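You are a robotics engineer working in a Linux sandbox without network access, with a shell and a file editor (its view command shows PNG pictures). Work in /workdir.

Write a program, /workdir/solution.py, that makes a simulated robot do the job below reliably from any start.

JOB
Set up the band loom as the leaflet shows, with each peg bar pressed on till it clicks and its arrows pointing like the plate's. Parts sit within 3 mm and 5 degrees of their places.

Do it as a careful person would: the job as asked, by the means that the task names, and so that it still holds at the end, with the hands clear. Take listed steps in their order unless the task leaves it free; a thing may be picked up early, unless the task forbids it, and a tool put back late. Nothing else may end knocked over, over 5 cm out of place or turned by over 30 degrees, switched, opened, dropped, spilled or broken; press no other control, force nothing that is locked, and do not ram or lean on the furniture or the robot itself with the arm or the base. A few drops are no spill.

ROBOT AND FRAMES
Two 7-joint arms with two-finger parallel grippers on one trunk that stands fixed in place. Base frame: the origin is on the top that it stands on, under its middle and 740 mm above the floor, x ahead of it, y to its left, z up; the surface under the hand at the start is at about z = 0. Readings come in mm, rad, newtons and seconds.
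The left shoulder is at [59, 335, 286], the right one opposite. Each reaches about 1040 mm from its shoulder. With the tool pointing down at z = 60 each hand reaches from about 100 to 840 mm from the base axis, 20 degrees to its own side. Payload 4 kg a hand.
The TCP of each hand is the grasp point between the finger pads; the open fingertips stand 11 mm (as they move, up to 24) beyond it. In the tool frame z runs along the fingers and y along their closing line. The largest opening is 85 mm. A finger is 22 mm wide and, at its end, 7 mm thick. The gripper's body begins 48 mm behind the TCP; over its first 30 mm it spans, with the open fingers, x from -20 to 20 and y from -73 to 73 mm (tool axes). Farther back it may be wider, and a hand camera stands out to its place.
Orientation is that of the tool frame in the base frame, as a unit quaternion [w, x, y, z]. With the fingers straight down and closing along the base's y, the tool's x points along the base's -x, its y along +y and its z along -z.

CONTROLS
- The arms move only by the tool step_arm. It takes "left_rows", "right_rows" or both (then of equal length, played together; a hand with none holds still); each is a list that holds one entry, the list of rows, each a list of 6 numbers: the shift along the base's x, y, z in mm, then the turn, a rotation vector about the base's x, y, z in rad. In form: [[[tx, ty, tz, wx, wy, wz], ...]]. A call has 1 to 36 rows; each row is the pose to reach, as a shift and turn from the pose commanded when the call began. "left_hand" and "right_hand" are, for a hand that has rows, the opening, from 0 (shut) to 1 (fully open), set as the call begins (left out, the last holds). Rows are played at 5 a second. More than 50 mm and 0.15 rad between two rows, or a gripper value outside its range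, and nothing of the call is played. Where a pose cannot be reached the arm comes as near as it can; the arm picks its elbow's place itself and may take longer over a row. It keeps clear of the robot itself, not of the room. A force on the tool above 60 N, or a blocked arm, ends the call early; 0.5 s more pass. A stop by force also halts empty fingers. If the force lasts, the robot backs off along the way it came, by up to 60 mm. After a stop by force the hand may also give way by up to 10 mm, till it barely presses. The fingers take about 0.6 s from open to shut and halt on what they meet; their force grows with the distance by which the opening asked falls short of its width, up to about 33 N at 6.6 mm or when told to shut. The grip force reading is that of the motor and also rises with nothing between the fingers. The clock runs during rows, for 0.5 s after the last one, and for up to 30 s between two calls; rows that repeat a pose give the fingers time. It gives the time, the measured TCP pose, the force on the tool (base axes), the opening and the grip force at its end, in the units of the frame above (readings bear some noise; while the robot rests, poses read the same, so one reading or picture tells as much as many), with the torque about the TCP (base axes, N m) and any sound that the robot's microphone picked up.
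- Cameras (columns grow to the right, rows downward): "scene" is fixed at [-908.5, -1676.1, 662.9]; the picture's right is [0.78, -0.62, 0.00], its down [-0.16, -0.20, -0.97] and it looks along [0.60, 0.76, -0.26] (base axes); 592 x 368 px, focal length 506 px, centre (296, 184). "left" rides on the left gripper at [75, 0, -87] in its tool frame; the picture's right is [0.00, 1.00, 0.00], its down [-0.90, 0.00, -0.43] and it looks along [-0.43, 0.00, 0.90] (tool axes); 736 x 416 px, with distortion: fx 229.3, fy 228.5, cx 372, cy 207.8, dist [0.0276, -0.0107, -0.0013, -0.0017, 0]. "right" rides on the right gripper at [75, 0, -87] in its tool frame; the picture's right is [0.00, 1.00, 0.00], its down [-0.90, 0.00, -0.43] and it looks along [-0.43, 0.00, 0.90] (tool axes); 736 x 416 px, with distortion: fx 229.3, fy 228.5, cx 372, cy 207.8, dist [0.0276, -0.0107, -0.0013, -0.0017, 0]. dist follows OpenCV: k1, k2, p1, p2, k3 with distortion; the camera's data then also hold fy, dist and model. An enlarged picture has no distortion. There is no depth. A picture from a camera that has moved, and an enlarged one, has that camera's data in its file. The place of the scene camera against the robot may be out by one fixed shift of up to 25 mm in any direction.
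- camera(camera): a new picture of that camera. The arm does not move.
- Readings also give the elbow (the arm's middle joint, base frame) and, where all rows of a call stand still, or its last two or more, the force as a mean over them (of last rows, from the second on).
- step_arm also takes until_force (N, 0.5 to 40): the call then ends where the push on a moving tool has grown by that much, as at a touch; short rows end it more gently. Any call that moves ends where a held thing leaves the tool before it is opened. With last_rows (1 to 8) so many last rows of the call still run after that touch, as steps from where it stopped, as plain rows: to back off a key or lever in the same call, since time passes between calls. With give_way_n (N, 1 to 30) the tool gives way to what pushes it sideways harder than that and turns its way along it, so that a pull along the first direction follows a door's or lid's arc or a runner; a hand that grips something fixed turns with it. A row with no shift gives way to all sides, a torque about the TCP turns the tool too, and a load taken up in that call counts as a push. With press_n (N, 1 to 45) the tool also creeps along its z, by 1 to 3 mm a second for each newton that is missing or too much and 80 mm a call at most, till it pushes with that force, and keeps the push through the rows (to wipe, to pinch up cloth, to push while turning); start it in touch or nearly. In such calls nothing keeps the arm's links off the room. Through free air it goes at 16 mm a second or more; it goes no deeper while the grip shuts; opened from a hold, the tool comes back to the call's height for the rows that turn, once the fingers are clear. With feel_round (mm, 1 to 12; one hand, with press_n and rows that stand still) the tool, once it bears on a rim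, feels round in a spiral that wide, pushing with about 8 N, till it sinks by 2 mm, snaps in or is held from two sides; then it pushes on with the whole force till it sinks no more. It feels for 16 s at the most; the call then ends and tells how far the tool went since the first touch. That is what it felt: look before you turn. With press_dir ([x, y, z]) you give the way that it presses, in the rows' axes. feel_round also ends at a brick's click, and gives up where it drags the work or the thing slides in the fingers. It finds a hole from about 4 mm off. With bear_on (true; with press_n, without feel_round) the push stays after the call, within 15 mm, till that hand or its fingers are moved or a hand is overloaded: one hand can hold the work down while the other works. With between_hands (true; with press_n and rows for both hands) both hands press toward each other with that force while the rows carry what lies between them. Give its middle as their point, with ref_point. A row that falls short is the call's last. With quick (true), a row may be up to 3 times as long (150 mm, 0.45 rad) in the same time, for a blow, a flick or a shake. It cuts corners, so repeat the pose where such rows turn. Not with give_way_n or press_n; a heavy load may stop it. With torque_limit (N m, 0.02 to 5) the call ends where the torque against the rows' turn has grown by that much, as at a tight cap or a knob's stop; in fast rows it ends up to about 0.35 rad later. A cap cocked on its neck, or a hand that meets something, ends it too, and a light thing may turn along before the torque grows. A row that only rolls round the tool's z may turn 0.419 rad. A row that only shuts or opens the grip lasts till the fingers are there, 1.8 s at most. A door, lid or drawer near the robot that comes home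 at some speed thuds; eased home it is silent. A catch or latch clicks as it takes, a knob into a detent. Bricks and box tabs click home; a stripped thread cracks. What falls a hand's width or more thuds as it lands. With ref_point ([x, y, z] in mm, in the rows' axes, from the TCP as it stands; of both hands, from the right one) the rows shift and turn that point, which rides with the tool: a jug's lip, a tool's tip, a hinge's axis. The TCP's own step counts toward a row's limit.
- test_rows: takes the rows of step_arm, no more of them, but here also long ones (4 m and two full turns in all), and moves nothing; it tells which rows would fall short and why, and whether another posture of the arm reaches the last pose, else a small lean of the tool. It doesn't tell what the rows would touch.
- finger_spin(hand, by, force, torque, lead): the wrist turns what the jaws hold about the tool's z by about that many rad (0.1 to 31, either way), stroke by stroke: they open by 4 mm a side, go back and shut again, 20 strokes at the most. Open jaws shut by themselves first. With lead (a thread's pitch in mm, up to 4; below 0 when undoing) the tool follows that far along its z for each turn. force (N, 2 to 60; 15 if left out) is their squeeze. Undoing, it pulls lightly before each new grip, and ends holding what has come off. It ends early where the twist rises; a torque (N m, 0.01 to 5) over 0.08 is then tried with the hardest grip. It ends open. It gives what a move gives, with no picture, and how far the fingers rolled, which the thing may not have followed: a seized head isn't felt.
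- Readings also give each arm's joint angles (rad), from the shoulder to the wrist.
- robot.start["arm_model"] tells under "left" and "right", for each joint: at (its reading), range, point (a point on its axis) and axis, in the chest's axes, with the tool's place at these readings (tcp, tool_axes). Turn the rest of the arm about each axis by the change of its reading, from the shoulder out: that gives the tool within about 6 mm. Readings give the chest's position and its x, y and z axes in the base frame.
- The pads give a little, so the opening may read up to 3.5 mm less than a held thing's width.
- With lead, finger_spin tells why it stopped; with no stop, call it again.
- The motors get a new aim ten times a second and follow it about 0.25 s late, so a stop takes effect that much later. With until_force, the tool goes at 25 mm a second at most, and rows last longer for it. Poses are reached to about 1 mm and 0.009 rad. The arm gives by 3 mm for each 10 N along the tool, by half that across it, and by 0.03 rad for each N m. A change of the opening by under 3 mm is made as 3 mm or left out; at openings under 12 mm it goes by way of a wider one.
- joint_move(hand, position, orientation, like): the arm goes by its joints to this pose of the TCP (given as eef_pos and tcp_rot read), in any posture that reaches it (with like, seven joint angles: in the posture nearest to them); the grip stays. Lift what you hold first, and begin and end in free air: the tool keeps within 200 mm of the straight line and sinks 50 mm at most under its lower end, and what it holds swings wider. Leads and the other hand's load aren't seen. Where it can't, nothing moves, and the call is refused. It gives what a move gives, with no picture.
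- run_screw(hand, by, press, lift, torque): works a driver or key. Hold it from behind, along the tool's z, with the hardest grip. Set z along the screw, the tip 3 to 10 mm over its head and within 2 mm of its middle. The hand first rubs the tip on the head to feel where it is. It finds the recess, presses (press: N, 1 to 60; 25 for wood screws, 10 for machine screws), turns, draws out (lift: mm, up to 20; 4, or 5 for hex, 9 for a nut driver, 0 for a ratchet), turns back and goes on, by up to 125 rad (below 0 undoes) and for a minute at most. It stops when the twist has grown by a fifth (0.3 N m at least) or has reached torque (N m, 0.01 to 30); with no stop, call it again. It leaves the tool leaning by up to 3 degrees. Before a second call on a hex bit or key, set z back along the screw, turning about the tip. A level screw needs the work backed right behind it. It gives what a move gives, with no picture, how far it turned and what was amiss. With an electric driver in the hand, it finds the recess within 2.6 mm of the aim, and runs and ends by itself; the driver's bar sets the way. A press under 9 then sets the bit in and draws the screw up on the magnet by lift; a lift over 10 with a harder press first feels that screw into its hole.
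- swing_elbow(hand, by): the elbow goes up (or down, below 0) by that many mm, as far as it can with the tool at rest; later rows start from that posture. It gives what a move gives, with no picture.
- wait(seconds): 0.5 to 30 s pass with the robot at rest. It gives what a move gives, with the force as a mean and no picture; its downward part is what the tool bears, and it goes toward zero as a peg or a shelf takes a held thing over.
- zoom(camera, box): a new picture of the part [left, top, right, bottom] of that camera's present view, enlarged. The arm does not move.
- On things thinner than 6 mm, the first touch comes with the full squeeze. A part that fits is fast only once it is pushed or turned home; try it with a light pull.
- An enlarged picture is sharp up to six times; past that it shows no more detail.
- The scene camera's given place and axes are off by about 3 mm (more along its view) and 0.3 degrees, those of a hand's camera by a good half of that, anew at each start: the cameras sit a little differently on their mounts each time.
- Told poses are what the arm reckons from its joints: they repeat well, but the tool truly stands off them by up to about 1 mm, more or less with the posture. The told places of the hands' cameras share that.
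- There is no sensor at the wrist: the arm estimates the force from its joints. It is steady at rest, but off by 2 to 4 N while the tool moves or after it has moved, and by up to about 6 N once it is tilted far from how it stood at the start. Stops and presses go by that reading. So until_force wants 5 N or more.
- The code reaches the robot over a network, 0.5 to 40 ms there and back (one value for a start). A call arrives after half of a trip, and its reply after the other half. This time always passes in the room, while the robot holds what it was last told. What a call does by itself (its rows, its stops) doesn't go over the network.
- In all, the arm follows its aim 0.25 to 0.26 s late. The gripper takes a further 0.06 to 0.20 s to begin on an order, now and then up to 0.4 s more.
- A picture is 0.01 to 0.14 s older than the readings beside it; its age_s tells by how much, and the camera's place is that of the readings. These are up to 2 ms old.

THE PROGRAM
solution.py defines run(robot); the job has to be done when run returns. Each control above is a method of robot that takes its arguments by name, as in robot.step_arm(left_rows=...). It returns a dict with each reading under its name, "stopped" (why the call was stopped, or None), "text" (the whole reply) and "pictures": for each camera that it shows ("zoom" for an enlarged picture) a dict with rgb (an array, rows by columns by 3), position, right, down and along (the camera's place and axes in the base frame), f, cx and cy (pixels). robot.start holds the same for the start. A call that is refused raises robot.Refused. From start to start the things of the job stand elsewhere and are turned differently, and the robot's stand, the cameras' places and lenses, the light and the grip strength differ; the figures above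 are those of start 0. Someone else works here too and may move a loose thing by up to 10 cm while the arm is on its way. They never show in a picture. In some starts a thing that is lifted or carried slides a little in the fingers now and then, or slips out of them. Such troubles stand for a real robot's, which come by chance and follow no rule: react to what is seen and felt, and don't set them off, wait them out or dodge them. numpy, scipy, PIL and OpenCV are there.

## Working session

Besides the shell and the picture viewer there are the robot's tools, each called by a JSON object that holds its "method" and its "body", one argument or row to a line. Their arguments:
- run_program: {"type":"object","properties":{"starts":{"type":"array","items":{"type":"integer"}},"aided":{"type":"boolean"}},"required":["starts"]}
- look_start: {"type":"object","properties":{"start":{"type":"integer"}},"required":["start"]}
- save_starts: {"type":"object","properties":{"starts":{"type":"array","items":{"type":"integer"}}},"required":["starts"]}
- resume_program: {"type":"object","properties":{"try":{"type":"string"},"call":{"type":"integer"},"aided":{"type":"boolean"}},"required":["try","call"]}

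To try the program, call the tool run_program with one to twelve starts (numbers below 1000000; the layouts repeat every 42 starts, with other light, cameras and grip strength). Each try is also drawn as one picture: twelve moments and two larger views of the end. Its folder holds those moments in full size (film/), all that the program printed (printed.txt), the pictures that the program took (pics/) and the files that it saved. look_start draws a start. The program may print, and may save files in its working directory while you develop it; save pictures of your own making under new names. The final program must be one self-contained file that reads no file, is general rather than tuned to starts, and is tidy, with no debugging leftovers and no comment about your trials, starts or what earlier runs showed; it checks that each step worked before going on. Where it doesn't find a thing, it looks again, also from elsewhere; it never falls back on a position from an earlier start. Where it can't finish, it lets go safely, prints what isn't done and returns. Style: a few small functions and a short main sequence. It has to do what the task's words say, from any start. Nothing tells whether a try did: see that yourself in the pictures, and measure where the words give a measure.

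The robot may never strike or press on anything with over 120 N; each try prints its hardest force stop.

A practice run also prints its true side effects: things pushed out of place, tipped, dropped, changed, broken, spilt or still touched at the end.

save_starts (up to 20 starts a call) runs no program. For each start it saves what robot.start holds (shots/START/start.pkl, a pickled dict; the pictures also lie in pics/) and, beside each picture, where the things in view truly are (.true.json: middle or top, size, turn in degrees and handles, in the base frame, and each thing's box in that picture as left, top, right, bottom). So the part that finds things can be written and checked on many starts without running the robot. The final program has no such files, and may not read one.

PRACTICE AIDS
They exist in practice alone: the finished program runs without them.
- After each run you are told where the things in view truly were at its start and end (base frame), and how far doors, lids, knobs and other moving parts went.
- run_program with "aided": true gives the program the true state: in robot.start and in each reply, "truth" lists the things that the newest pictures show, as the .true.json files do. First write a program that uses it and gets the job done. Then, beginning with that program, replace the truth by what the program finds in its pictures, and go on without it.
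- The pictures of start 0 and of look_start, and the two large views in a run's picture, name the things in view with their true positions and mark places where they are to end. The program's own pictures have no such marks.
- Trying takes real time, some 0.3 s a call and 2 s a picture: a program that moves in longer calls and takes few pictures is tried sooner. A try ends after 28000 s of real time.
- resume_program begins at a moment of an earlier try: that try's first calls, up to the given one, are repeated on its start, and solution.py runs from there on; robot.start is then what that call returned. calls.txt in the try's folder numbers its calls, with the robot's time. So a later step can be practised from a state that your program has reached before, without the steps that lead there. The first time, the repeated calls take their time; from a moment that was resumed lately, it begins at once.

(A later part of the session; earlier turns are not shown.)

```bash
cd /workdir; cat src/00_head.py src/10_kit.py src/15_vision.py
```

```text
"""Sets up the band loom as its leaflet shows: 15 peg bars, then the hook and the two cups.

Lengths are in mm. Poses are 4x4 matrices in the base frame.
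"""
import heapq
import itertools
from collections import Counter
from dataclasses import dataclass, field
from functools import cached_property, lru_cache

import cv2
import numpy as np
from scipy.spatial.transform import Rotation

cv2.setNumThreads(1)


# ---------------------------------------------------------------- poses

def spin(axis, angles):
    """Rotation matrices about a coordinate axis (0, 1, 2), for angles in rad."""
    c, s = np.cos(angles), np.sin(angles)
    i, j = (axis + 1) % 3, (axis + 2) % 3
    R = np.zeros(np.shape(angles) + (3, 3))
    R[..., axis, axis] = 1
    R[..., i, i], R[..., i, j], R[..., j, i], R[..., j, j] = c, -s, s, c
    return R


def pose(x=0.0, y=0.0, z=0.0, yaw=0.0, pitch=0.0, roll=0.0):
    """A shift followed by turns (degrees) about z, y and x."""
    T = np.eye(4)
    T[:3, :3] = spin(2, np.radians(yaw)) @ spin(1, np.radians(pitch)) @ spin(0, np.radians(roll))
    T[:3, 3] = x, y, z
    return T


def twist(v):
    """The pose of a shift v[:3] and a rotation vector v[3:]."""
    T = np.eye(4)
    T[:3, :3] = cv2.Rodrigues(np.array(v[3:], float))[0]
    T[:3, 3] = v[:3]
    return T


def shifted(T, by):
    T = T.copy()
    T[..., :3, 3] += by
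    return T


def levelled(T):
    """The same place and heading, flat on the table."""
    return pose(*T[:2, 3], yaw=np.degrees(np.arctan2(T[1, 0], T[0, 0])))


def apply(T, points):
    return points @ np.swapaxes(T[..., :3, :3], -1, -2) + T[..., None, :3, 3]


def change(A, B):
    """Shift and rotation vector, in base axes, that lead from A to B."""
    turn = Rotation.from_matrix(B[:3, :3] @ A[:3, :3].T).as_rotvec()
    return np.r_[B[:3, 3] - A[:3, 3], turn]


def gap(A, B):
    """Distance (mm) and angle (degrees) between two poses."""
    d = change(A, B)
    return np.linalg.norm(d[:3]), np.degrees(np.linalg.norm(d[3:]))


inv, norm = np.linalg.inv, np.linalg.norm
UP = np.array([0.0, 0.0, 1.0])
DOWN = pose(roll=180)       # fingers down, camera on the +x side


class Setback(Exception):
    """A step did not work; the job goes on with a fresh look."""


# ---------------------------------------------------------------- the kit
# Shapes are lists of convex solids. Each thing's z points up from its underside; its x points
# along the arrows (plate, bars), toward the shaft (hook) or toward the dovetail (cups).

def prism(outline, *levels):
    return np.array([(x, y, z) for x, y in outline for z in levels], float)


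def mirrored(outline):
    return list(outline) + [(x, -y) for x, y in outline]


def arc(x, y, radius, start=0, end=330):
    angles = np.radians(np.arange(start, end + 1, 30))
    return list(zip(x + radius * np.cos(angles), y + radius * np.sin(angles)))


def cuboid(x, y, z):
    return np.array(list(itertools.product(x, y, z)), float)


def bar_shape(pegs):
    end = 10 * pegs - 0.5
    solids = [prism(mirrored([(-end, 8), (end - 4, 8), (end, 4)]), 0, 9)]
    for x in 20 * np.arange(pegs) - 10 * (pegs - 1):
        for rings in (((9, 5), (11.3, 4.2), (14, 2.9)), ((14, 2.9), (24.3, 2.9)), ((24.5, 4.2), (25.7, 4.1))):
            solids.append(np.vstack([prism(arc(x, 0, r, 30), z) for z, r in rings]))
    return solids


def cup_shape():
    return [prism(mirrored(arc(16.3, 21.3, 5.6, 0, 90) + arc(-16.3, 21.3, 5.6, 90, 180)), 0, 26),
            prism(mirrored([(21, 7.8), (32, 13.2)]), 0, 13)]


def handle_shape():
    return [np.vstack([prism(mirrored([(-43, 5.9), (43, 5.9)]), 2, 11), prism(mirrored([(-43, 4), (43, 4)]), 0, 13),
                       prism(mirrored([(-44.8, 4), (44.8, 4)]), 2, 11)])]


def plate_shape():
    far = arc(118, 89, 6, 0, 90) + arc(-118, 89, 6, 90, 180) + [(x, NOTCH_Y + 14.1) for x in (-124, 124)]
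    near = arc(118, -89, 6, 270, 360) + arc(-118, -89, 6, 180, 270) + [(x, NOTCH_Y - 14.1) for x in (-124, 124)]
    lip = np.array([(114, 14.1), (124, 9.3), (124, 16), (114, 16)])
    lips = [lip * (sx, sy) + (0, NOTCH_Y) for sx in (1, -1) for sy in (1, -1)]
    middle = [(x, y) for x in (-114, 114) for y in (-10, 35)]
    return [prism(outline, 0, PLATE_TOP) for outline in [middle, far, near] + lips]


def pad_shape():
    """The open finger pads in the tool frame, as the hand's camera sees them."""
    return [cuboid((-10.55, 8.4), (s * 42.6, s * 49.6), (-19, 11.3)) for s in (1, -1)]


def hand_shape(opening):
    """What the hand hides from its camera, in the tool frame."""
    tip, half = fingertip(opening), opening / 2
    finger = [cuboid((-11, 11), (half + 0.5, half + 14), (tip - 45, tip + 1)),
              np.vstack([cuboid((-16, 16), (half + 1, half + 28), (tip - 42,)), cuboid((-22, 22), (10, 75), (-70,))])]
    return finger + [solid * (1, -1, 1) for solid in finger] + [cuboid((-35, 35), (-45, 45), (-62, -75))]


PLATE_TOP, NOTCH_Y, HOOK_Y = 8.0, 13.0, -81.0
ARROW = [prism(mirrored(outline), PLATE_TOP) + (0, HOOK_Y, 0) for outline in ([(58, 4), (91, 4)], [(90, 10), (112, 0)])]
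PEGS = {"green": 2, "purple": 3, "pink": 4}
SHAPES = {colour: bar_shape(pegs) for colour, pegs in PEGS.items()}
SHAPES.update(blue=cup_shape(), yellow=cup_shape(), orange=handle_shape(), plate=plate_shape())
LYING = [pose(z=8, roll=roll) @ pose(z=-13) for roll in (90, -90)]
RESTS = {colour: [pose()] + LYING if colour in PEGS else [pose()] for colour in SHAPES}    # ways to lie still
CORNERS = {colour: np.vstack(shape) for colour, shape in SHAPES.items()}


def slot_rows(*rows):
    """The colour and place on the plate of each bar in these (y, colours) rows."""
    slots = []
    for y, colours in rows:
        lengths = np.array([20 * PEGS[colour] for colour in colours])
        middles = lengths.cumsum() - lengths / 2 - lengths.sum() / 2
        slots += [Slot(colour, pose(x, y, PLATE_TOP)) for colour, x in zip(colours, middles)]
    return slots


@dataclass(eq=False)
class Slot:
    colour: str
    place: np.ndarray       # in the plate's frame


OUTER, INNER, MIDDLE = ("green", "pink", "green"), ("purple",) * 3, ("pink", "green", "pink")
LEAFLET = [slot_rows((77, OUTER), (45, INNER), (13, MIDDLE)),
           slot_rows((-19, INNER), (-51, OUTER)),
           [Slot("orange", pose(-53, HOOK_Y, 12)), Slot("blue", pose(146.6, NOTCH_Y, yaw=180)),
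            Slot("yellow", pose(-146.6, NOTCH_Y))]]
STOCK = Counter(slot.colour for step in LEAFLET for slot in step)

# ---------------------------------------------------------------- pictures

# Tints are (log red/green, log blue/green), counted from the tint of the table's wood.
TINTS = {"wood": (0, 0), "paper": (-0.07, 0.17), "plate": (-0.11, 0.41), "green": (-0.6, 0.07),
         "purple": (0.11, 0.7), "pink": (0.42, 0.55), "blue": (-0.6, 0.78), "yellow": (0.15, -0.95),
         "orange": (0.42, -0.6), "teal": (-0.95, 0.33)}
NAMES, TINT_TABLE = list(TINTS), np.array(list(TINTS.values()), np.float32)
WOOD, PAPER, PLATE = 0, 1, 2
STRETCH = np.float32([1.7, 1])
GLOSSY_BELOW = {"plate": 7.9, "blue": 12.9, "yellow": 12.9}   # lower down, their walls mirror the table
ON_TABLE = (30, 30, 0.01, 1e-4, 1e-4, 0.5)      # how far a fit may shift (mm) and turn (rad) a thing
NEARLY_LEVEL = (10, 10, 1.5, 0.006, 0.006, 0.1)
IN_HAND = (4, 0.4, 1.5, 0.01, 0.08, 0.01)


def sample(image, uv):
    uv = uv.astype(np.float32)
    return cv2.remap(image, uv[..., 0], uv[..., 1], cv2.INTER_LINEAR)


def raw_tint(rgb):
    logs = np.log(rgb + 4.0, dtype=np.float32)
    return logs[..., ::2] - logs[..., 1:2]


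def wood_tint(rgb):
    """The tint of the table in a camera that looks down at it."""
    pixels = rgb[:200:3, 150:-150:3].reshape(-1, 3)
    tints = raw_tint(pixels[(pixels[:, 1] > 50) & (pixels[:, 0] < 250)])
    tints = tints[(np.abs(tints - (0.155, -0.32)) < (0.1, 0.12)).all(1)]
    wood = np.percentile(tints, 35, axis=0)
    for _ in range(3):
        wood = np.median(tints[norm(tints - wood, axis=1) < 0.06], 0)
    return wood.astype(np.float32)


def camera_pose(picture):
    T = pose(*picture["position"])
    T[:3, :3] = Rotation.from_matrix(np.c_[picture["right"], picture["down"], picture["along"]]).as_matrix()
    return T


class Shot:
    """A picture without distortion, and the camera that took it."""

    def __init__(self, picture, wood=None, mount=np.eye(4)):
        self.camera = camera_pose(picture) @ mount
        self.wood = wood_tint(picture["rgb"]) if wood is None else wood
        self.f, self.centre = picture["f"], np.array([picture["cx"], picture["cy"]]) - 0.5
        rgb = np.ascontiguousarray(picture["rgb"])
        if "dist" in picture:
            K = np.array([[self.f, 0, self.centre[0]], [0, picture["fy"], self.centre[1]], [0, 0, 1]])
            square = np.array([[self.f, 0, self.centre[0]], [0, self.f, self.centre[1]], [0, 0, 1]])
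            rgb = cv2.undistort(rgb, K, np.array(picture["dist"], float), None, square)
        self.rgb = rgb.astype(np.float32)
        self.hidden = np.pad(rgb[1:-1, 1:-1].max(2) == 0, 1, constant_values=True).astype(np.uint8)

    def project(self, points):
        local = (points - self.camera[:3, 3]) @ self.camera[:3, :3]
        return local[..., :2] / np.maximum(local[..., 2:], 10) * self.f + self.centre

    def locate(self, uv, z):
        """The points at height z that these pixels show."""
        rays = np.concatenate([(uv - self.centre) / self.f, np.ones_like(uv[..., :1])], -1) @ self.camera[:3, :3].T
        return self.camera[:3, 3] + rays * (z - self.camera[2, 3]) / np.minimum(rays[..., 2:], -0.05)

    def draw(self, shape, T, mask=None):
        mask = np.zeros_like(self.hidden) if mask is None else mask
        for solid in shape:
            corners = apply(T, solid)
            ahead = (corners - self.camera[:3, 3]) @ self.camera[:3, 2] - 10
            front, behind = corners[ahead > 0], corners[ahead <= 0]
            share = ahead[ahead > 0, None] / (ahead[ahead > 0, None] - ahead[ahead <= 0])
            cuts = (front[:, None] + share[..., None] * (behind - front[:, None])).reshape(-1, 3)
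            if len(front):
                uv = np.round(16 * self.project(np.vstack([front, cuts]))).astype(np.int32)
                cv2.fillConvexPoly(mask, cv2.convexHull(uv), 1, shift=4)
        return mask

    def distances(self, rgb):
        """How far pixels are from each tint; gloss may have paled them part of the way to white."""
        u, v = np.moveaxis((raw_tint(rgb) - self.wood - TINT_TABLE[PAPER]) * STRETCH, -1, 0).copy()
        found = []
        for k, (a, b) in enumerate((TINT_TABLE - TINT_TABLE[PAPER]) * STRETCH):
            depth = np.clip((a * u + b * v) / (a * a + b * b), 0.65, 1.1) if NAMES[k] in STOCK else 1
            found.append(cv2.magnitude(u - depth * a, v - depth * b))
        return np.stack(found)

    @cached_property
    def labels(self):
        return self.distances(self.rgb).argmin(0)

    def likeness(self, rgb, colour):
        """How far the pixels of some lines have a colour, from 0 to 1."""
        if colour == "dark":
            grey = rgb.mean(2)
            low, high = grey.min(1, keepdims=True), grey.max(1, keepdims=True)
            return (high - grey) / np.maximum(high - low, high / 2 + 1)
        d = self.distances(rgb)
        own, other = d[NAMES.index(colour)], np.delete(d, NAMES.index(colour), 0).min(0)
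        return np.clip(0.5 + 4 * (other - own), 0, 1)

    def outline(self, shape, T, spacing):
        """Points along the visible outline of a shape, with their outward normals in the picture."""
        points, normals, hulls = [], [], []
        for solid in shape:
            corners = apply(T, solid)
            uv = self.project(corners)
            a = cv2.convexHull(uv.astype(np.float32), returnPoints=False)[:, 0]
            b = np.roll(a, -1)
            lengths = norm(uv[b] - uv[a], axis=1) + 1e-6
            outward = (uv[b] - uv[a])[:, ::-1] * (1, -1) / lengths[:, None]
            ends = lengths.cumsum()
            along = np.arange(spacing / 2, ends[-1], max(spacing, ends[-1] / 300))
            k = np.searchsorted(ends, along)
            points.append(corners[b[k]] + ((ends[k] - along) / lengths[k])[:, None] * (corners[a[k]] - corners[b[k]]))
            normals.append(outward[k])
            hulls.append((outward.T, (outward * uv[a]).sum(1)))
        points, normals = np.vstack(points), np.vstack(normals)
        outside = self.project(points) + np.array([0.1, 3])[:, None, None] * normals
        seen = sample(1 - self.hidden, outside).all(0)
        for outward, limit in hulls:
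            seen &= (outside @ outward > limit).any(2).all(0)
        return points[seen], normals[seen]

    def edges(self, uv, normals, colour, reach):
        """How far along each normal the colour really ends, and how clear that edge is."""
        t = np.arange(-reach - 4, reach + 5)
        rgb = sample(self.rgb, uv[:, None] + t[:, None] * normals[:, None])
        like = self.likeness(rgb, colour)
        drop = (like[:, 1:-7] + like[:, 2:-6] - like[:, 6:-2] - like[:, 7:-1]) / 2
        sharp = (like[:, 3:-5] - like[:, 5:-3]) / 2
        best = (drop + sharp - 0.3 * np.abs(t[4:-4]) / reach).argmax(1)
        rows = np.arange(len(uv))
        window = rgb[rows[:, None], best[:, None] + np.arange(9)]
        inner, outer = window[:, :2].mean(1), window[:, 7:].mean(1)
        foreign = outer - inner
        if colour != "dark":        # leave out what shading alone could make of the inner colour
            foreign -= inner * ((foreign * inner).sum(1) / ((inner ** 2).sum(1) + 1e-6))[:, None]
        contrast = norm(foreign, axis=1) + 1e-6
        share = 1 - np.einsum("nkc,nc->nk", window[:, 2:7] - inner[:, None], foreign) / contrast[:, None] ** 2
        offset = t[4:-4][best] - 2.5 + np.clip(share, -0.1, 1.1).sum(1)
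        return offset, (drop[rows, best] > 0.45) * np.minimum(contrast / 20, 1)

    def fit(self, shape, colour, T, freedom=ON_TABLE, reaches=(8, 5, 3, 3), axes=np.eye(3)):
        """Moves a shape till its outline lies on the edges of a colour; also tells the share that does."""
        start, spread, agreed = T, np.r_[freedom, 0.5], 0.0
        middle = shape[0].mean(0)
        for reach in reaches:
            points, normals = self.outline(shape, T, 3.0)
            sure = (points - T[:3, 3]) @ T[:3, 2] > GLOSSY_BELOW.get(colour, -np.inf)
            points, normals = points[sure], normals[sure]
            if len(points) < 12:
                return T, 0.0
            uv, pivot = self.project(points), apply(T, middle[None])[0]
            offset, weight = self.edges(uv, normals, colour, reach)
            depth = (points - self.camera[:3, 3]) @ self.camera[:3, 2]
            slope = np.c_[normals * self.f, -((uv - self.centre) * normals).sum(1)] / depth[:, None]
            slope = slope @ self.camera[:3, :3].T
            J = np.c_[slope @ axes, np.cross(points - pivot, slope) @ axes, np.ones(len(uv))] * spread
            gone = change(start @ pose(*middle), T @ pose(*middle)).reshape(2, 3) @ axes
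            prior, step = np.r_[gone.ravel(), 0] / spread, np.zeros(7)
            for scale in (reach, reach / 2, reach / 5):
                w = weight / (1 + ((offset - J @ step) / scale) ** 2) ** 2
                step = np.linalg.solve(J.T @ (w[:, None] * J) + np.eye(7), J.T @ (w * offset) - prior)
            agreed = np.mean((weight > 0) & (np.abs(offset - J @ step) < 1))
            shift, turn = (step * spread)[:6].reshape(2, 3) @ axes.T
            T = pose(*pivot + shift) @ twist(np.r_[0, 0, 0, turn]) @ pose(*-pivot) @ T
            self.debug = uv, normals, offset, weight, offset - J @ step, step[6] * 0.5
        return T, agreed


# ---------------------------------------------------------------- finding things

@dataclass(eq=False)
class Part:
    colour: str
    pose: np.ndarray
    score: float = 1.0      # how well it matched its picture
    grain: float = 9.0      # mm per pixel there
    failed: list = field(default_factory=list)      # tool poses from which taking it went wrong

    @property
    def centre(self):
        corners = CORNERS[self.colour]
        return apply(self.pose, (corners.min(0) + corners.max(0))[None] / 2)[0]


def blobs(shot, colour):
    """Masks and contours of the patches of a colour that are about as large as its thing."""
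    own = ((shot.labels == NAMES.index(colour)) & (shot.hidden == 0)).astype(np.uint8)
    length = np.ptp(CORNERS[colour][:, 0])
    for contour in cv2.findContours(own, cv2.RETR_EXTERNAL, cv2.CHAIN_APPROX_NONE)[0]:
        rim = shot.locate(contour[:, 0].astype(float), 10)[:, :2].astype(np.float32)
        if len(rim) > 20 and 0.5 * length < 2 * cv2.minEnclosingCircle(rim)[1] < 1.4 * length + 50:
            blob = cv2.drawContours(np.zeros_like(own), [contour], 0, 1, -1)
            ring = cv2.dilate(blob, np.ones((11, 11))) > cv2.dilate(blob, np.ones((7, 7)))
            if own[blob > 0].mean() > 0.4 and np.mean(shot.labels[ring] == WOOD) > 0.3:
                yield blob, contour[:, 0].astype(float)


def overlap(shot, colour, T, blob):
    drawn = shot.draw(SHAPES[colour], T)
    return cv2.countNonZero(drawn & blob) / max(cv2.countNonZero(drawn | blob), 1)


def guesses(shot, colour, contour):
    """Resting poses whose outlines have about the extent of a contour, in every direction."""
    angles = np.radians(np.arange(0, 360, 15))
    rays = np.array([np.cos(angles), np.sin(angles)])
    middle = (contour.min(0) + contour.max(0)) / 2
    turns = np.array([pose(*shot.locate(middle, 10)[:2], yaw=yaw) for yaw in range(0, 360, 10)])
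    found = []
    for rest in RESTS[colour]:
        misfit = (contour @ rays).max(0) - (shot.project(apply(turns @ rest, CORNERS[colour])) @ rays).max(1)
        shift = misfit @ rays.T / 12
        cost = (misfit - shift @ rays).std(1)
        for k in np.flatnonzero((cost < np.roll(cost, 1)) & (cost <= np.roll(cost, -1))):
            found.append((cost[k], shifted(turns[k] @ rest, shot.locate(middle + shift[k], 10) - shot.locate(middle, 10))))
    found.sort(key=lambda guess: guess[0])
    return [T for cost, T in found[:6] if cost < 2 * found[0][0] + 0.5]


def shaft_contrast(shot, T):
    """How much a thin line ahead of the hook's handle stands out from its sides."""
    line = np.array([[(x, y, 6.5) for x in range(52, 90, 2)] for y in (-7, 0, 7)], float)
    tint = raw_tint(sample(shot.rgb, shot.project(apply(T, line))))[..., 1]
    return np.median(tint[1] - np.maximum(tint[0], tint[2]))


def identify(shot, colour, blob, contour):
    """The resting pose that explains a blob best."""
    grain = norm(shot.locate(contour[0], 10) - shot.camera[:3, 3]) / shot.f
    reach = int(2 + 4 / grain)
    fits = [shot.fit(SHAPES[colour], colour, T, reaches=(reach, reach // 2 + 1, 3))
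            for T in guesses(shot, colour, contour)]
    best, agreed = max(fits, key=lambda fit: overlap(shot, colour, fit[0], blob))
    if colour == "orange":
        best = max((best, best @ pose(yaw=180)), key=lambda T: shaft_contrast(shot, T))
    elif colour in PEGS:
        best = max((best, best @ pose(yaw=180)), key=lambda T: overlap(shot, colour, T, blob))
    return Part(colour, best, overlap(shot, colour, best, blob) * min(0.6 + agreed, 1), grain)


def find_parts(shot):
    """The parts that lie on the table, wholly in view."""
    border = cv2.dilate(shot.hidden, np.ones((5, 5)))
    found = [identify(shot, colour, blob, contour) for colour in STOCK for blob, contour in blobs(shot, colour)
             if not (blob & border).any()]
    return [part for part in found if part.score > 0.72]
```

```bash
cd /workdir; cat src/20_kin.py src/25_room.py src/30_arm.py src/40_table.py
```

```text
# ---------------------------------------------------------------- the robot's shape

UPPER_ARM, FOREARM, HAND = 420.8, 314.4, 309.5
SHOULDER = {"left": np.array([60.0, 330, 286]), "right": np.array([60.0, -330, 286])}
JOINT_SIGN = {"left": np.array([-1, 1, 1, 1, 1, 1, 1]), "right": np.array([1, 1, -1, 1, -1, 1, -1])}
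JOINT_LOW = np.array([-2.2, -0.7, -1.7, 0.35, -2.5, 0.3, -2.93])
JOINT_HIGH = np.array([2.2, 1.7, 1.7, 2.43, 2.5, 1.95, 2.93])
SWINGS = (0.0, -0.5, 0.5, -1.0, 1.0)    # choices of the third joint, which swings the elbow
FLANGE = np.diag([-1.0, -1, 1])
CAMERA_AT = np.array([75.0, 0, -87])


def forward(side, q):
    """Tool poses and elbow places for rows of joint angles."""
    upper = spin(2, q[:, 0]) @ spin(1, q[:, 1])
    fore = upper @ spin(2, q[:, 2]) @ spin(1, q[:, 3])
    R = fore @ spin(2, q[:, 4]) @ spin(1, q[:, 5]) @ spin(2, q[:, 6]) @ FLANGE
    elbow = SHOULDER[side] + UPPER_ARM * upper[:, :, 2]
    T = np.tile(np.eye(4), (len(q), 1, 1))
    T[:, :3, :3], T[:, :3, 3] = R, elbow + FOREARM * fore[:, :, 2] + HAND * R[:, :, 2]
    return T, elbow


def inverse(side, T, swing):
    """Joint angles for tool poses and elbow swings; NaN where out of reach."""
    w = T[..., :3, 3] - HAND * T[..., :3, 2] - SHOULDER[side]
    with np.errstate(invalid="ignore"):
        q4 = np.arccos(((w ** 2).sum(-1) - UPPER_ARM ** 2 - FOREARM ** 2) / (2 * UPPER_ARM * FOREARM))
        q3, q4 = np.broadcast_arrays(swing, q4)
        out, aside = FOREARM * np.sin(q4) * np.cos(q3), FOREARM * np.sin(q4) * np.sin(q3)
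        ahead = np.sqrt(w[..., 0] ** 2 + w[..., 1] ** 2 - aside ** 2)
        q1 = np.arctan2(w[..., 1], w[..., 0]) - np.arctan2(aside, ahead)
        q2 = np.arctan2(ahead, w[..., 2]) - np.arctan2(out, UPPER_ARM + FOREARM * np.cos(q4))
        fore = spin(2, q1) @ spin(1, q2) @ spin(2, q3) @ spin(1, q4)
        M = np.swapaxes(fore, -1, -2) @ T[..., :3, :3] @ FLANGE
        return np.stack([q1, q2, q3, q4, np.arctan2(M[..., 1, 2], M[..., 0, 2]), np.arccos(M[..., 2, 2]),
                         np.arctan2(M[..., 2, 1], -M[..., 2, 0])], -1)


def within_limits(q, allowance=0.0):
    return ((q > JOINT_LOW - allowance) & (q < JOINT_HIGH + allowance)).all(-1)


def predict(side, q, poses):
    """The joint path of step_arm along tool poses: it always takes the smallest joint step."""
    path = [q]
    for goal in poses:
        for _ in range(2):
            T = forward(side, q + np.vstack([np.zeros(7), 1e-4 * np.eye(7)]))[0]
            moves = np.concatenate([T[1:], goal[None]])
            turns = moves[:, :3, :3] @ T[0, :3, :3].T
            d = np.c_[(moves - T[0])[:, :3, 3] / 1000, (turns - turns.transpose(0, 2, 1))[:, [2, 0, 1], [1, 2, 0]] / 2]
            J = d[:7].T / 1e-4
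            q = q + J.T @ np.linalg.solve(J @ J.T + 1e-5 * np.eye(6), d[7])
        path.append(q)


def fingertip(opening):
    """How far the fingertips stand beyond the TCP."""
    return np.sqrt(57.15 ** 2 - (opening / 2 - 5) ** 2) - 32.2


def hand_balls(opening):
    """Balls (x, y, z, radius with margin) that wrap the hand, in the tool frame."""
    tip, half = fingertip(opening), opening / 2
    finger = [(x, half + 3.5, tip - 3.5, 3.5) for x in (-7.5, 0, 7.5)]
    finger += [(x, half + 6, tip - back, 7.5) for x in (-4, 4) for back in (14, 24, 34)]
    finger += [(x, y, z, 17) for x in (-5, 5) for y, z in ((half + 16, tip - 54), (half / 2 + 38, -56))]
    finger += [(0, 58, -78, 21), (-47, 8, -84, 18), (-47, 8, -104, 18), (82, 6, -97, 26), (58, 26, -147, 26)]
    body = [(0, 0, -74, 30), (55, 0, -115, 18)] + [(0, 0, -z, 48) for z in (120, 155, 190, 230, 270)]
    return np.array(finger + [(x, -y, z, r) for x, y, z, r in finger] + body + [(0, 0, -HAND, 62)])


def robot_balls(side, q, hand):
    """Centres and radii of the balls round an arm and its hand, for rows of joint angles."""
    T, elbow = forward(side, q)
    wrist = T[:, :3, 3] - HAND * T[:, :3, 2]
    links = [SHOULDER[side] + t * (elbow - SHOULDER[side]) for t in (0.5, 0.67, 0.84, 1)]
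    links += [elbow + t * (wrist - elbow) for t in (0.2, 0.4, 0.6, 0.8)]
    centres = np.concatenate([apply(T, hand[:, :3]), np.stack(links, 1)], 1)
    return centres, np.r_[hand[:, 3], 80, 80, 85, 90, 80, 65, 62, 62]


def block(T, half, radius=0.0):
    """An obstacle: a box with these half sizes, grown by a radius."""
    return np.r_[T[:3, :3].ravel(), T[:3, 3] @ T[:3, :3], half, radius]


def rod(a, b, radius):
    a, b = np.array(a, float), np.array(b, float)
    d = b - a
    T = pose(*(a + b) / 2, yaw=np.degrees(np.arctan2(d[1], d[0])), pitch=-np.degrees(np.arcsin(d[2] / norm(d))))
    return block(T, (norm(d) / 2, 0, 0), radius)


def clearance(centres, radii, blocks):
    """The least distance between each set of balls and the obstacles."""
    B = np.array(blocks, np.float32)
    axes = B[:, :9].reshape(-1, 3, 3).transpose(1, 2, 0).reshape(3, -1)
    local = (centres.astype(np.float32) @ axes).reshape(centres.shape[:2] + (3, len(B)))
    out = np.abs(local - B[:, 9:12].T) - B[:, 12:15].T
    distance = np.sqrt((np.maximum(out, 0) ** 2).sum(2)) + np.minimum(out.max(2), 0) - B[:, 15]
    return (distance.min(2) - radii).min(1)


TRUNK = [rod((0, 0, -40), (0, 0, 15), 64), block(pose(-22, 0, 87), (102, 25, 18), 10),
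         rod((0, 0, 100), (-165, 0, 720), 35), rod((-165, 0, 720), (-110, 0, 830), 70)]
TRUNK += [rod((60, y, 0), (60, y, 200), 54) for y in (330, -330)]
TRUNK += [rod((60, y, 230), (60, y, 300), 68) for y in (330, -330)]
TABLE = block(pose(z=-50), (3000, 3000, 49))

COLUMNS = [prism(arc(60, y, 52), 0, 330) for y in (330, -330)] + [prism(arc(0, 0, 58), 0, 50), cuboid((-125, 85), (-30, 30), (60, 110))]


def part_blocks(colour, T):
    """A part as obstacles: its body, and its pegs, dovetail or shaft."""
    shape = SHAPES[colour]
    rest = np.vstack(shape[1:]) if shape[1:] else cuboid((45, 99), (-2, 8), (4, 9))
    return [block(T @ pose(*(solid.min(0) + solid.max(0)) / 2), np.ptp(solid, axis=0) / 2) for solid in (shape[0], rest)]


def plate_blocks(T):
    """The plate as obstacles: its slab, and the hook's cradles."""
    cradles = [block(T @ pose(x, HOOK_Y, 11), (half, 12, 11)) for x, half in ((-94, 10), (-18, 3))]
    return [block(T @ pose(z=PLATE_TOP / 2), (124, 95, PLATE_TOP / 2))] + cradles


def load_balls(colour, in_hand):
    """Balls round a part that the hand carries."""
    body = SHAPES[colour][0]
    (back, _, low), (front, half, high) = body.min(0), body.max(0)
    xs = np.linspace(back + 6, 95 if colour == "orange" else front, 6)
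    balls = [(x, y, (low + high) / 2, 8) for x in xs for y in {8 - half, half - 8}]
    balls += [(x, 0, 22, 5) for x in xs if colour in PEGS]
    return np.c_[apply(in_hand, np.array(balls)[:, :3]), np.array(balls)[:, 3]]

# ---------------------------------------------------------------- the room, from wide pictures

CELL = 5
GRID = np.stack(np.meshgrid(np.arange(-100.0, 1000, CELL), np.arange(-1100.0, 1100, CELL), 0, indexing="ij"), -1)[:, :, 0]


@lru_cache(16)
def from_above(shot):
    """A picture's colours and labels (-1 where unseen) on a grid over the table."""
    uv = shot.project(GRID)
    rgb = sample(shot.rgb, uv)
    return rgb, np.where(sample(1 - shot.hidden, uv) > 0, shot.distances(rgb).argmin(0), -1)


def morph(mask, operation, rows, columns):
    return cv2.morphologyEx(mask.astype(np.uint8), operation, np.ones((rows, columns), np.uint8)) > 0


def patches(mask):
    """The grid points of each connected patch."""
    count, index = cv2.connectedComponents(mask.astype(np.uint8))
    return [GRID[index == k][:, :2].astype(np.float32) for k in range(1, count)]


def find_wall(shots, axis):
    """Where the table ends along x or y: at the farthest long dark line with paler paint behind it."""
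    junction = np.zeros(GRID.shape[:2], bool)
    for shot in shots:
        rgb, labels = from_above(shot)
        blue, light = raw_tint(rgb)[..., 1] - shot.wood[1], np.log(rgb[..., 1] + 4)
        blue_before, blue_behind, light_before, light_behind, label_before, label_behind = (
            np.roll(image, cells, axis) for image in (blue, light, labels) for cells in (4, -3))
        junction |= ((label_before == WOOD) & (label_behind >= 0) & (blue_behind - blue_before > 0.06)
                     & ((light_before + light_behind) / 2 - light > 0.12))
    length = morph(junction, cv2.MORPH_DILATE, 2 - axis, 1 + axis).sum(1 - axis) * CELL
    places = GRID[:, 0, 0] if axis == 0 else GRID[0, :, 1]
    long = places[(length >= min(300, 0.8 * length[places > 400].max())) & (places > 400)]
    return long[-1] - 3 * CELL


def find_leaflets(shots, back_wall):
    """Obstacles for the leaflets, which lean back from a long white edge on the table."""
    front = np.zeros(GRID.shape[:2], bool)
    for shot in shots:
        labels = from_above(shot)[1]
        covered = sum(np.roll(labels != WOOD, -cells, 0) for cells in range(16)) >= 14
        front |= (labels == PAPER) & (np.roll(labels, -1, 0) == PAPER) & (np.roll(labels, 1, 0) == WOOD) & covered
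    front = morph(morph(front & (GRID[..., 0] > 300), cv2.MORPH_DILATE, 3, 1), cv2.MORPH_OPEN, 1, 15)
    leaflets = []
    for edge in patches(morph(front, cv2.MORPH_CLOSE, 1, 21)):
        slope, x = np.polyfit(edge[:, 1], edge[:, 0], 1)
        left = edge[:, 1].max()
        right = min(edge[:, 1].min(), left - 420)
        y = (left + right) / 2
        if edge[:, 0].mean() < back_wall - 60 and np.ptp(edge[:, 1]) > 100:
            sheet = pose(x + slope * y - CELL / 2, y, yaw=-np.degrees(np.arctan(slope)), pitch=30)
            leaflets.append(block(sheet @ pose(100, 0, 135), (100, (left - right) / 2 + 8, 185)))
    return leaflets


def find_plate(shots):
    """The pose of the plate, or None."""
    views = np.array([from_above(shot)[1] for shot in shots])
    best, most = None, 0.5
    for points in patches((views == PLATE).any(0) & ~(views == WOOD).any(0)):
        (x, y), size, yaw = cv2.minAreaRect(points)
        if np.abs(np.sort(size) - (190, 248)).max() > 30:
            continue
        ends = [pose(x, y, yaw=yaw + turn + 90 * (size[0] < size[1])) for turn in (0, 180)]
        arrow = max(ends, key=lambda T: sum(np.sum(shot.labels[shot.draw(ARROW, T) > shot.hidden] == PAPER) for shot in shots))
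        for shot in shots:
            T, agreed = shot.fit(SHAPES["plate"], "plate", arrow)
            agreed *= np.mean(sample(1 - shot.hidden, shot.project(apply(T, CORNERS["plate"]))[None])) ** 0.5
            if agreed > most:
                best, most = T, agreed
    return best


def find_clutter(shots, known):
    """Obstacles, strip by strip, for whatever stands on the table besides the known obstacles."""
    seen, bare = np.zeros((2,) + GRID.shape[:2], bool)
    for shot in shots:
        rgb, labels = from_above(shot)
        grey = rgb[..., 1].astype(np.uint8)
        near = (labels >= 0) & (norm(GRID - shot.camera[:3, 3], axis=2) < 620) & (GRID[..., 0] > 100)
        seen |= near
        bare |= near & (labels == WOOD) & (grey > 0.75 * cv2.medianBlur(grey, 15))
    away = np.zeros(GRID.shape[:2])
    away[seen & ~bare] = clearance(GRID[seen & ~bare][:, None] + 10 * UP, 0, known)
    index = cv2.connectedComponents((away > 10).astype(np.uint8))[1]
    clutter = np.isin(index, np.flatnonzero(np.bincount(index[away > 28], minlength=1) >= 6))
    strip = np.arange(len(GRID))[:, None] // 6
    blocks = []
    for k in np.unique(strip[clutter.any(1)]):
        for points in patches(morph(clutter & (strip == k), cv2.MORPH_CLOSE, 7, 9)):
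            blocks.append(block(pose(*(points.min(0) + points.max(0)) / 2), (*np.ptp(points, axis=0) / 2, 55), 5))
    return blocks

# ---------------------------------------------------------------- moving an arm

class Arm:
    """One arm with its gripper and camera."""

    def __init__(self, robot, side):
        self.robot, self.side, self.clicks = robot, side, 0
        self.read(robot.start)
        self.aim = self.tool        # the pose last commanded, from which rows count
        self.first = Shot(robot.start["pictures"][side], np.zeros(2))
        self.eye = inv(self.tool) @ self.first.camera
        self.mount, self.wood = np.eye(4), None
        self.load, self.in_hand = None, None    # the part in the fingers and its pose in the tool frame

    def read(self, reply):
        w, x, y, z = reply[self.side + "_tcp_rot"]
        self.tool = pose(*reply[self.side + "_eef_pos"])
        self.tool[:3, :3] = Rotation.from_quat([x, y, z, w]).as_matrix()
        self.joints = JOINT_SIGN[self.side] * reply[self.side + "_joint angles"]
        self.opening = reply[self.side + "_grip_width"]
        self.clicks += "snap" in reply.get("heard", "")
        self.reply = reply
        return reply

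    def posture(self):
        """The joint angles of the simple arm model at the present tool pose."""
        q = inverse(self.side, self.tool, self.joints[2])
        return q if np.abs(q - self.joints).max() < 0.3 else self.joints

    def play(self, poses, opening=None, **options):
        """Moves through tool poses; tells why the arm stopped early, if it did."""
        if opening is not None:
            options[self.side + "_hand"] = float(np.clip(opening / 85, 0, 1))
        for first in range(0, len(poses), 36):
            rows = poses[first:first + 36]
            options[self.side + "_rows"] = [[change(self.aim, T).tolist() for T in rows]]
            stopped = self.read(self.robot.step_arm(**options))["stopped"]
            far, turn = gap(self.tool, rows[-1])
            self.aim = self.tool if stopped or "press_n" in options or far > 3 or turn > 1.5 else rows[-1]
            if stopped:
                return stopped
        return None

    def line(self, goal, opening=None, step=40.0, **options):
        return self.play(straight(self.aim, goal, step), opening, **options)

    def grip(self, opening):
        """Sets the fingers, with the tool at rest."""
        return self.play([self.aim] * 2, opening)

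    def set_joints(self, q, goal):
        x, y, z, w = Rotation.from_matrix(goal[:3, :3]).as_quat().tolist()
        try:
            self.read(self.robot.joint_move(hand=self.side, position=goal[:3, 3].tolist(), orientation=[w, x, y, z],
                                            like=(JOINT_SIGN[self.side] * q).tolist()))
        except self.robot.Refused as refusal:
            return str(refusal)
        self.aim = self.tool
        return self.reply["stopped"]

    def follow(self, way, is_clear, then=(), opening=None):
        """Moves along a joint path, by rows if the elbow will behave and else by joint moves."""
        poses = forward(self.side, way)[0]
        rows, last = [], self.aim
        for T, following in zip(poses, poses[1:]):
            far, turn = gap(last, following)
            if far > 47 or turn > 8.2:
                rows.append(last := T)
        rows.append(poses[-1])
        likely = predict(self.side, way[0], rows + list(then))
        smooth = np.abs(np.diff(likely[:len(rows) + 1], axis=0)).max() < 0.4
        if smooth and is_clear(likely[:len(rows) + 1], likely[len(rows):]):
            return self.play(rows, opening)
        covered = np.r_[0, np.abs(np.diff(way, axis=0)).max(1).cumsum()]
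        legs = int(covered[-1] / 0.8) + 1
        for k in range(1, legs + 1):
            i = np.abs(covered - covered[-1] * k / legs).argmin()
            if stopped := self.set_joints(way[i], poses[i]):
                return stopped
        return self.play([poses[-1]], opening)

    def look(self, at=None, span=75.0, hide_load=True):
        """A wide picture, or an enlarged one that shows at least this span round a point."""
        if at is None:
            picture = self.robot.camera(camera=self.side)["pictures"][self.side]
        else:
            size = np.array(self.first.hidden.shape[::-1])
            local = apply(inv(self.tool @ self.eye), at[None])[0]
            half = size / size[1] * np.clip(span * self.first.f / local[2], 40, size[1] / 2)
            middle = np.clip(local[:2] / local[2] * self.first.f + self.first.centre, half, size - half)
            box = np.r_[middle - half, middle + half].round().astype(int).tolist()
            picture = self.robot.zoom(camera=self.side, box=box)["pictures"]["zoom"]
        self.tool = camera_pose(picture) @ inv(self.eye)
        if self.wood is None:
            self.calibrate(Shot(picture))
        shot = Shot(picture, self.wood, self.mount)
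        shot.draw(hand_shape(self.opening), self.tool, shot.hidden)
        shot.draw(COLUMNS, np.eye(4), shot.hidden)
        if self.load and hide_load:
            shot.draw(SHAPES[self.load.colour], self.tool @ self.in_hand, shot.hidden)
        return shot

    def calibrate(self, shot):
        """Learns the table's tint, and from the open finger pads where the camera truly sits."""
        outer = [cuboid((4, 14), (s * 47.6, s * 72), (-50, 17)) for s in (1, -1)]
        roots = [cuboid((-15, 15), (s * 39, s * 72), (-50, -18)) for s in (1, -1)]
        shot.draw(outer + roots, self.tool, shot.hidden)
        pads, agreed = shot.fit(pad_shape(), "dark", self.tool, (5, 5, 5, 1e-4, 1e-4, 1e-4), (10, 6, 4, 3, 3))
        if agreed > 0.6:
            self.mount = inv(shot.camera) @ shifted(shot.camera, (self.tool - pads)[:3, 3])
            self.wood = shot.wood

    def blocks(self, q):
        """This arm as an obstacle to the other one."""
        (T,), (elbow,) = forward(self.side, q[None])
        wrist = T[:3, 3] - HAND * T[:3, 2]
        return [rod(SHOULDER[self.side], elbow, 75), rod(elbow, wrist, 65), rod(wrist, T[:3, 3], 60),
                block(T @ pose(20, 0, -70), (80, 75, 95), 15)]


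def straight(start, goal, step=40.0):
    """Poses along the straight way to a goal, close enough together for rows."""
    d = change(start, goal)
    n = int(max(norm(d[:3]) / step, norm(d[3:]) / 0.13)) + 1
    return [twist(np.r_[start[:3, 3], 0, 0, 0] + d * k / n) @ shifted(start, -start[:3, 3]) for k in range(1, n + 1)]


def joint_line(*postures):
    legs = [np.linspace(a, b, int(np.abs(b - a).max() / 0.012) + 2)[1:] for a, b in zip(postures, postures[1:])]
    return np.vstack([postures[0]] + legs)


# ---------------------------------------------------------------- what is where

class Table:
    """All that is known about the things on the table."""

    def __init__(self):
        self.room, self.clutter = [], []    # obstacles
        self.left_wall = None
        self.plate = None
        self.loose = []
        self.lost_at = None                 # where a part was last known that has to be searched for
        self.filled = []                    # slots that hold their part

    def obstacles(self, but=None):
        blocks = TRUNK + [TABLE] + self.room + self.clutter
        blocks += [b for part in self.loose if part is not but for b in part_blocks(part.colour, part.pose)]
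        if self.plate is not None:
            blocks += plate_blocks(self.plate)
            blocks += [b for slot in self.filled for b in part_blocks(slot.colour, self.plate @ slot.place)]
        return blocks

    def missing(self):
        return STOCK - Counter(thing.colour for thing in self.loose + self.filled)

    def near(self, colour, place, within):
        """The loose part of a colour that lies nearest to a place."""
        parts = [part for part in self.loose if part.colour == colour and norm(part.centre - place) < within]
        return min(parts, key=lambda part: norm(part.centre - place), default=None)

    def lose(self, part):
        self.lost_at = part.centre
        self.loose = [other for other in self.loose if other is not part]

    def hide_filled(self, shot):
        for slot in self.filled:
            shot.draw(SHAPES[slot.colour], self.plate @ slot.place, shot.hidden)

    def note(self, shot):
        """Takes in the loose parts that a picture shows, and forgets those that it shows to be gone."""
        self.hide_filled(shot)
        seen = []
        for found in find_parts(shot):
            part = self.near(found.colour, found.centre, 22)
            if part is None:
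                self.loose.append(part := found)
            elif found.grain < max(1.2 * part.grain, 0.5):
                part.pose, part.score, part.grain = found.pose, found.score, found.grain
            seen.append(part)
        for part in [part for part in self.loose if part not in seen]:
            there = shot.draw(SHAPES[part.colour], part.pose) > 0
            if there.sum() > 200 and np.mean((shot.labels[there] == WOOD) & (shot.hidden[there] == 0)) > 0.7:
                self.lose(part)
        return seen
```

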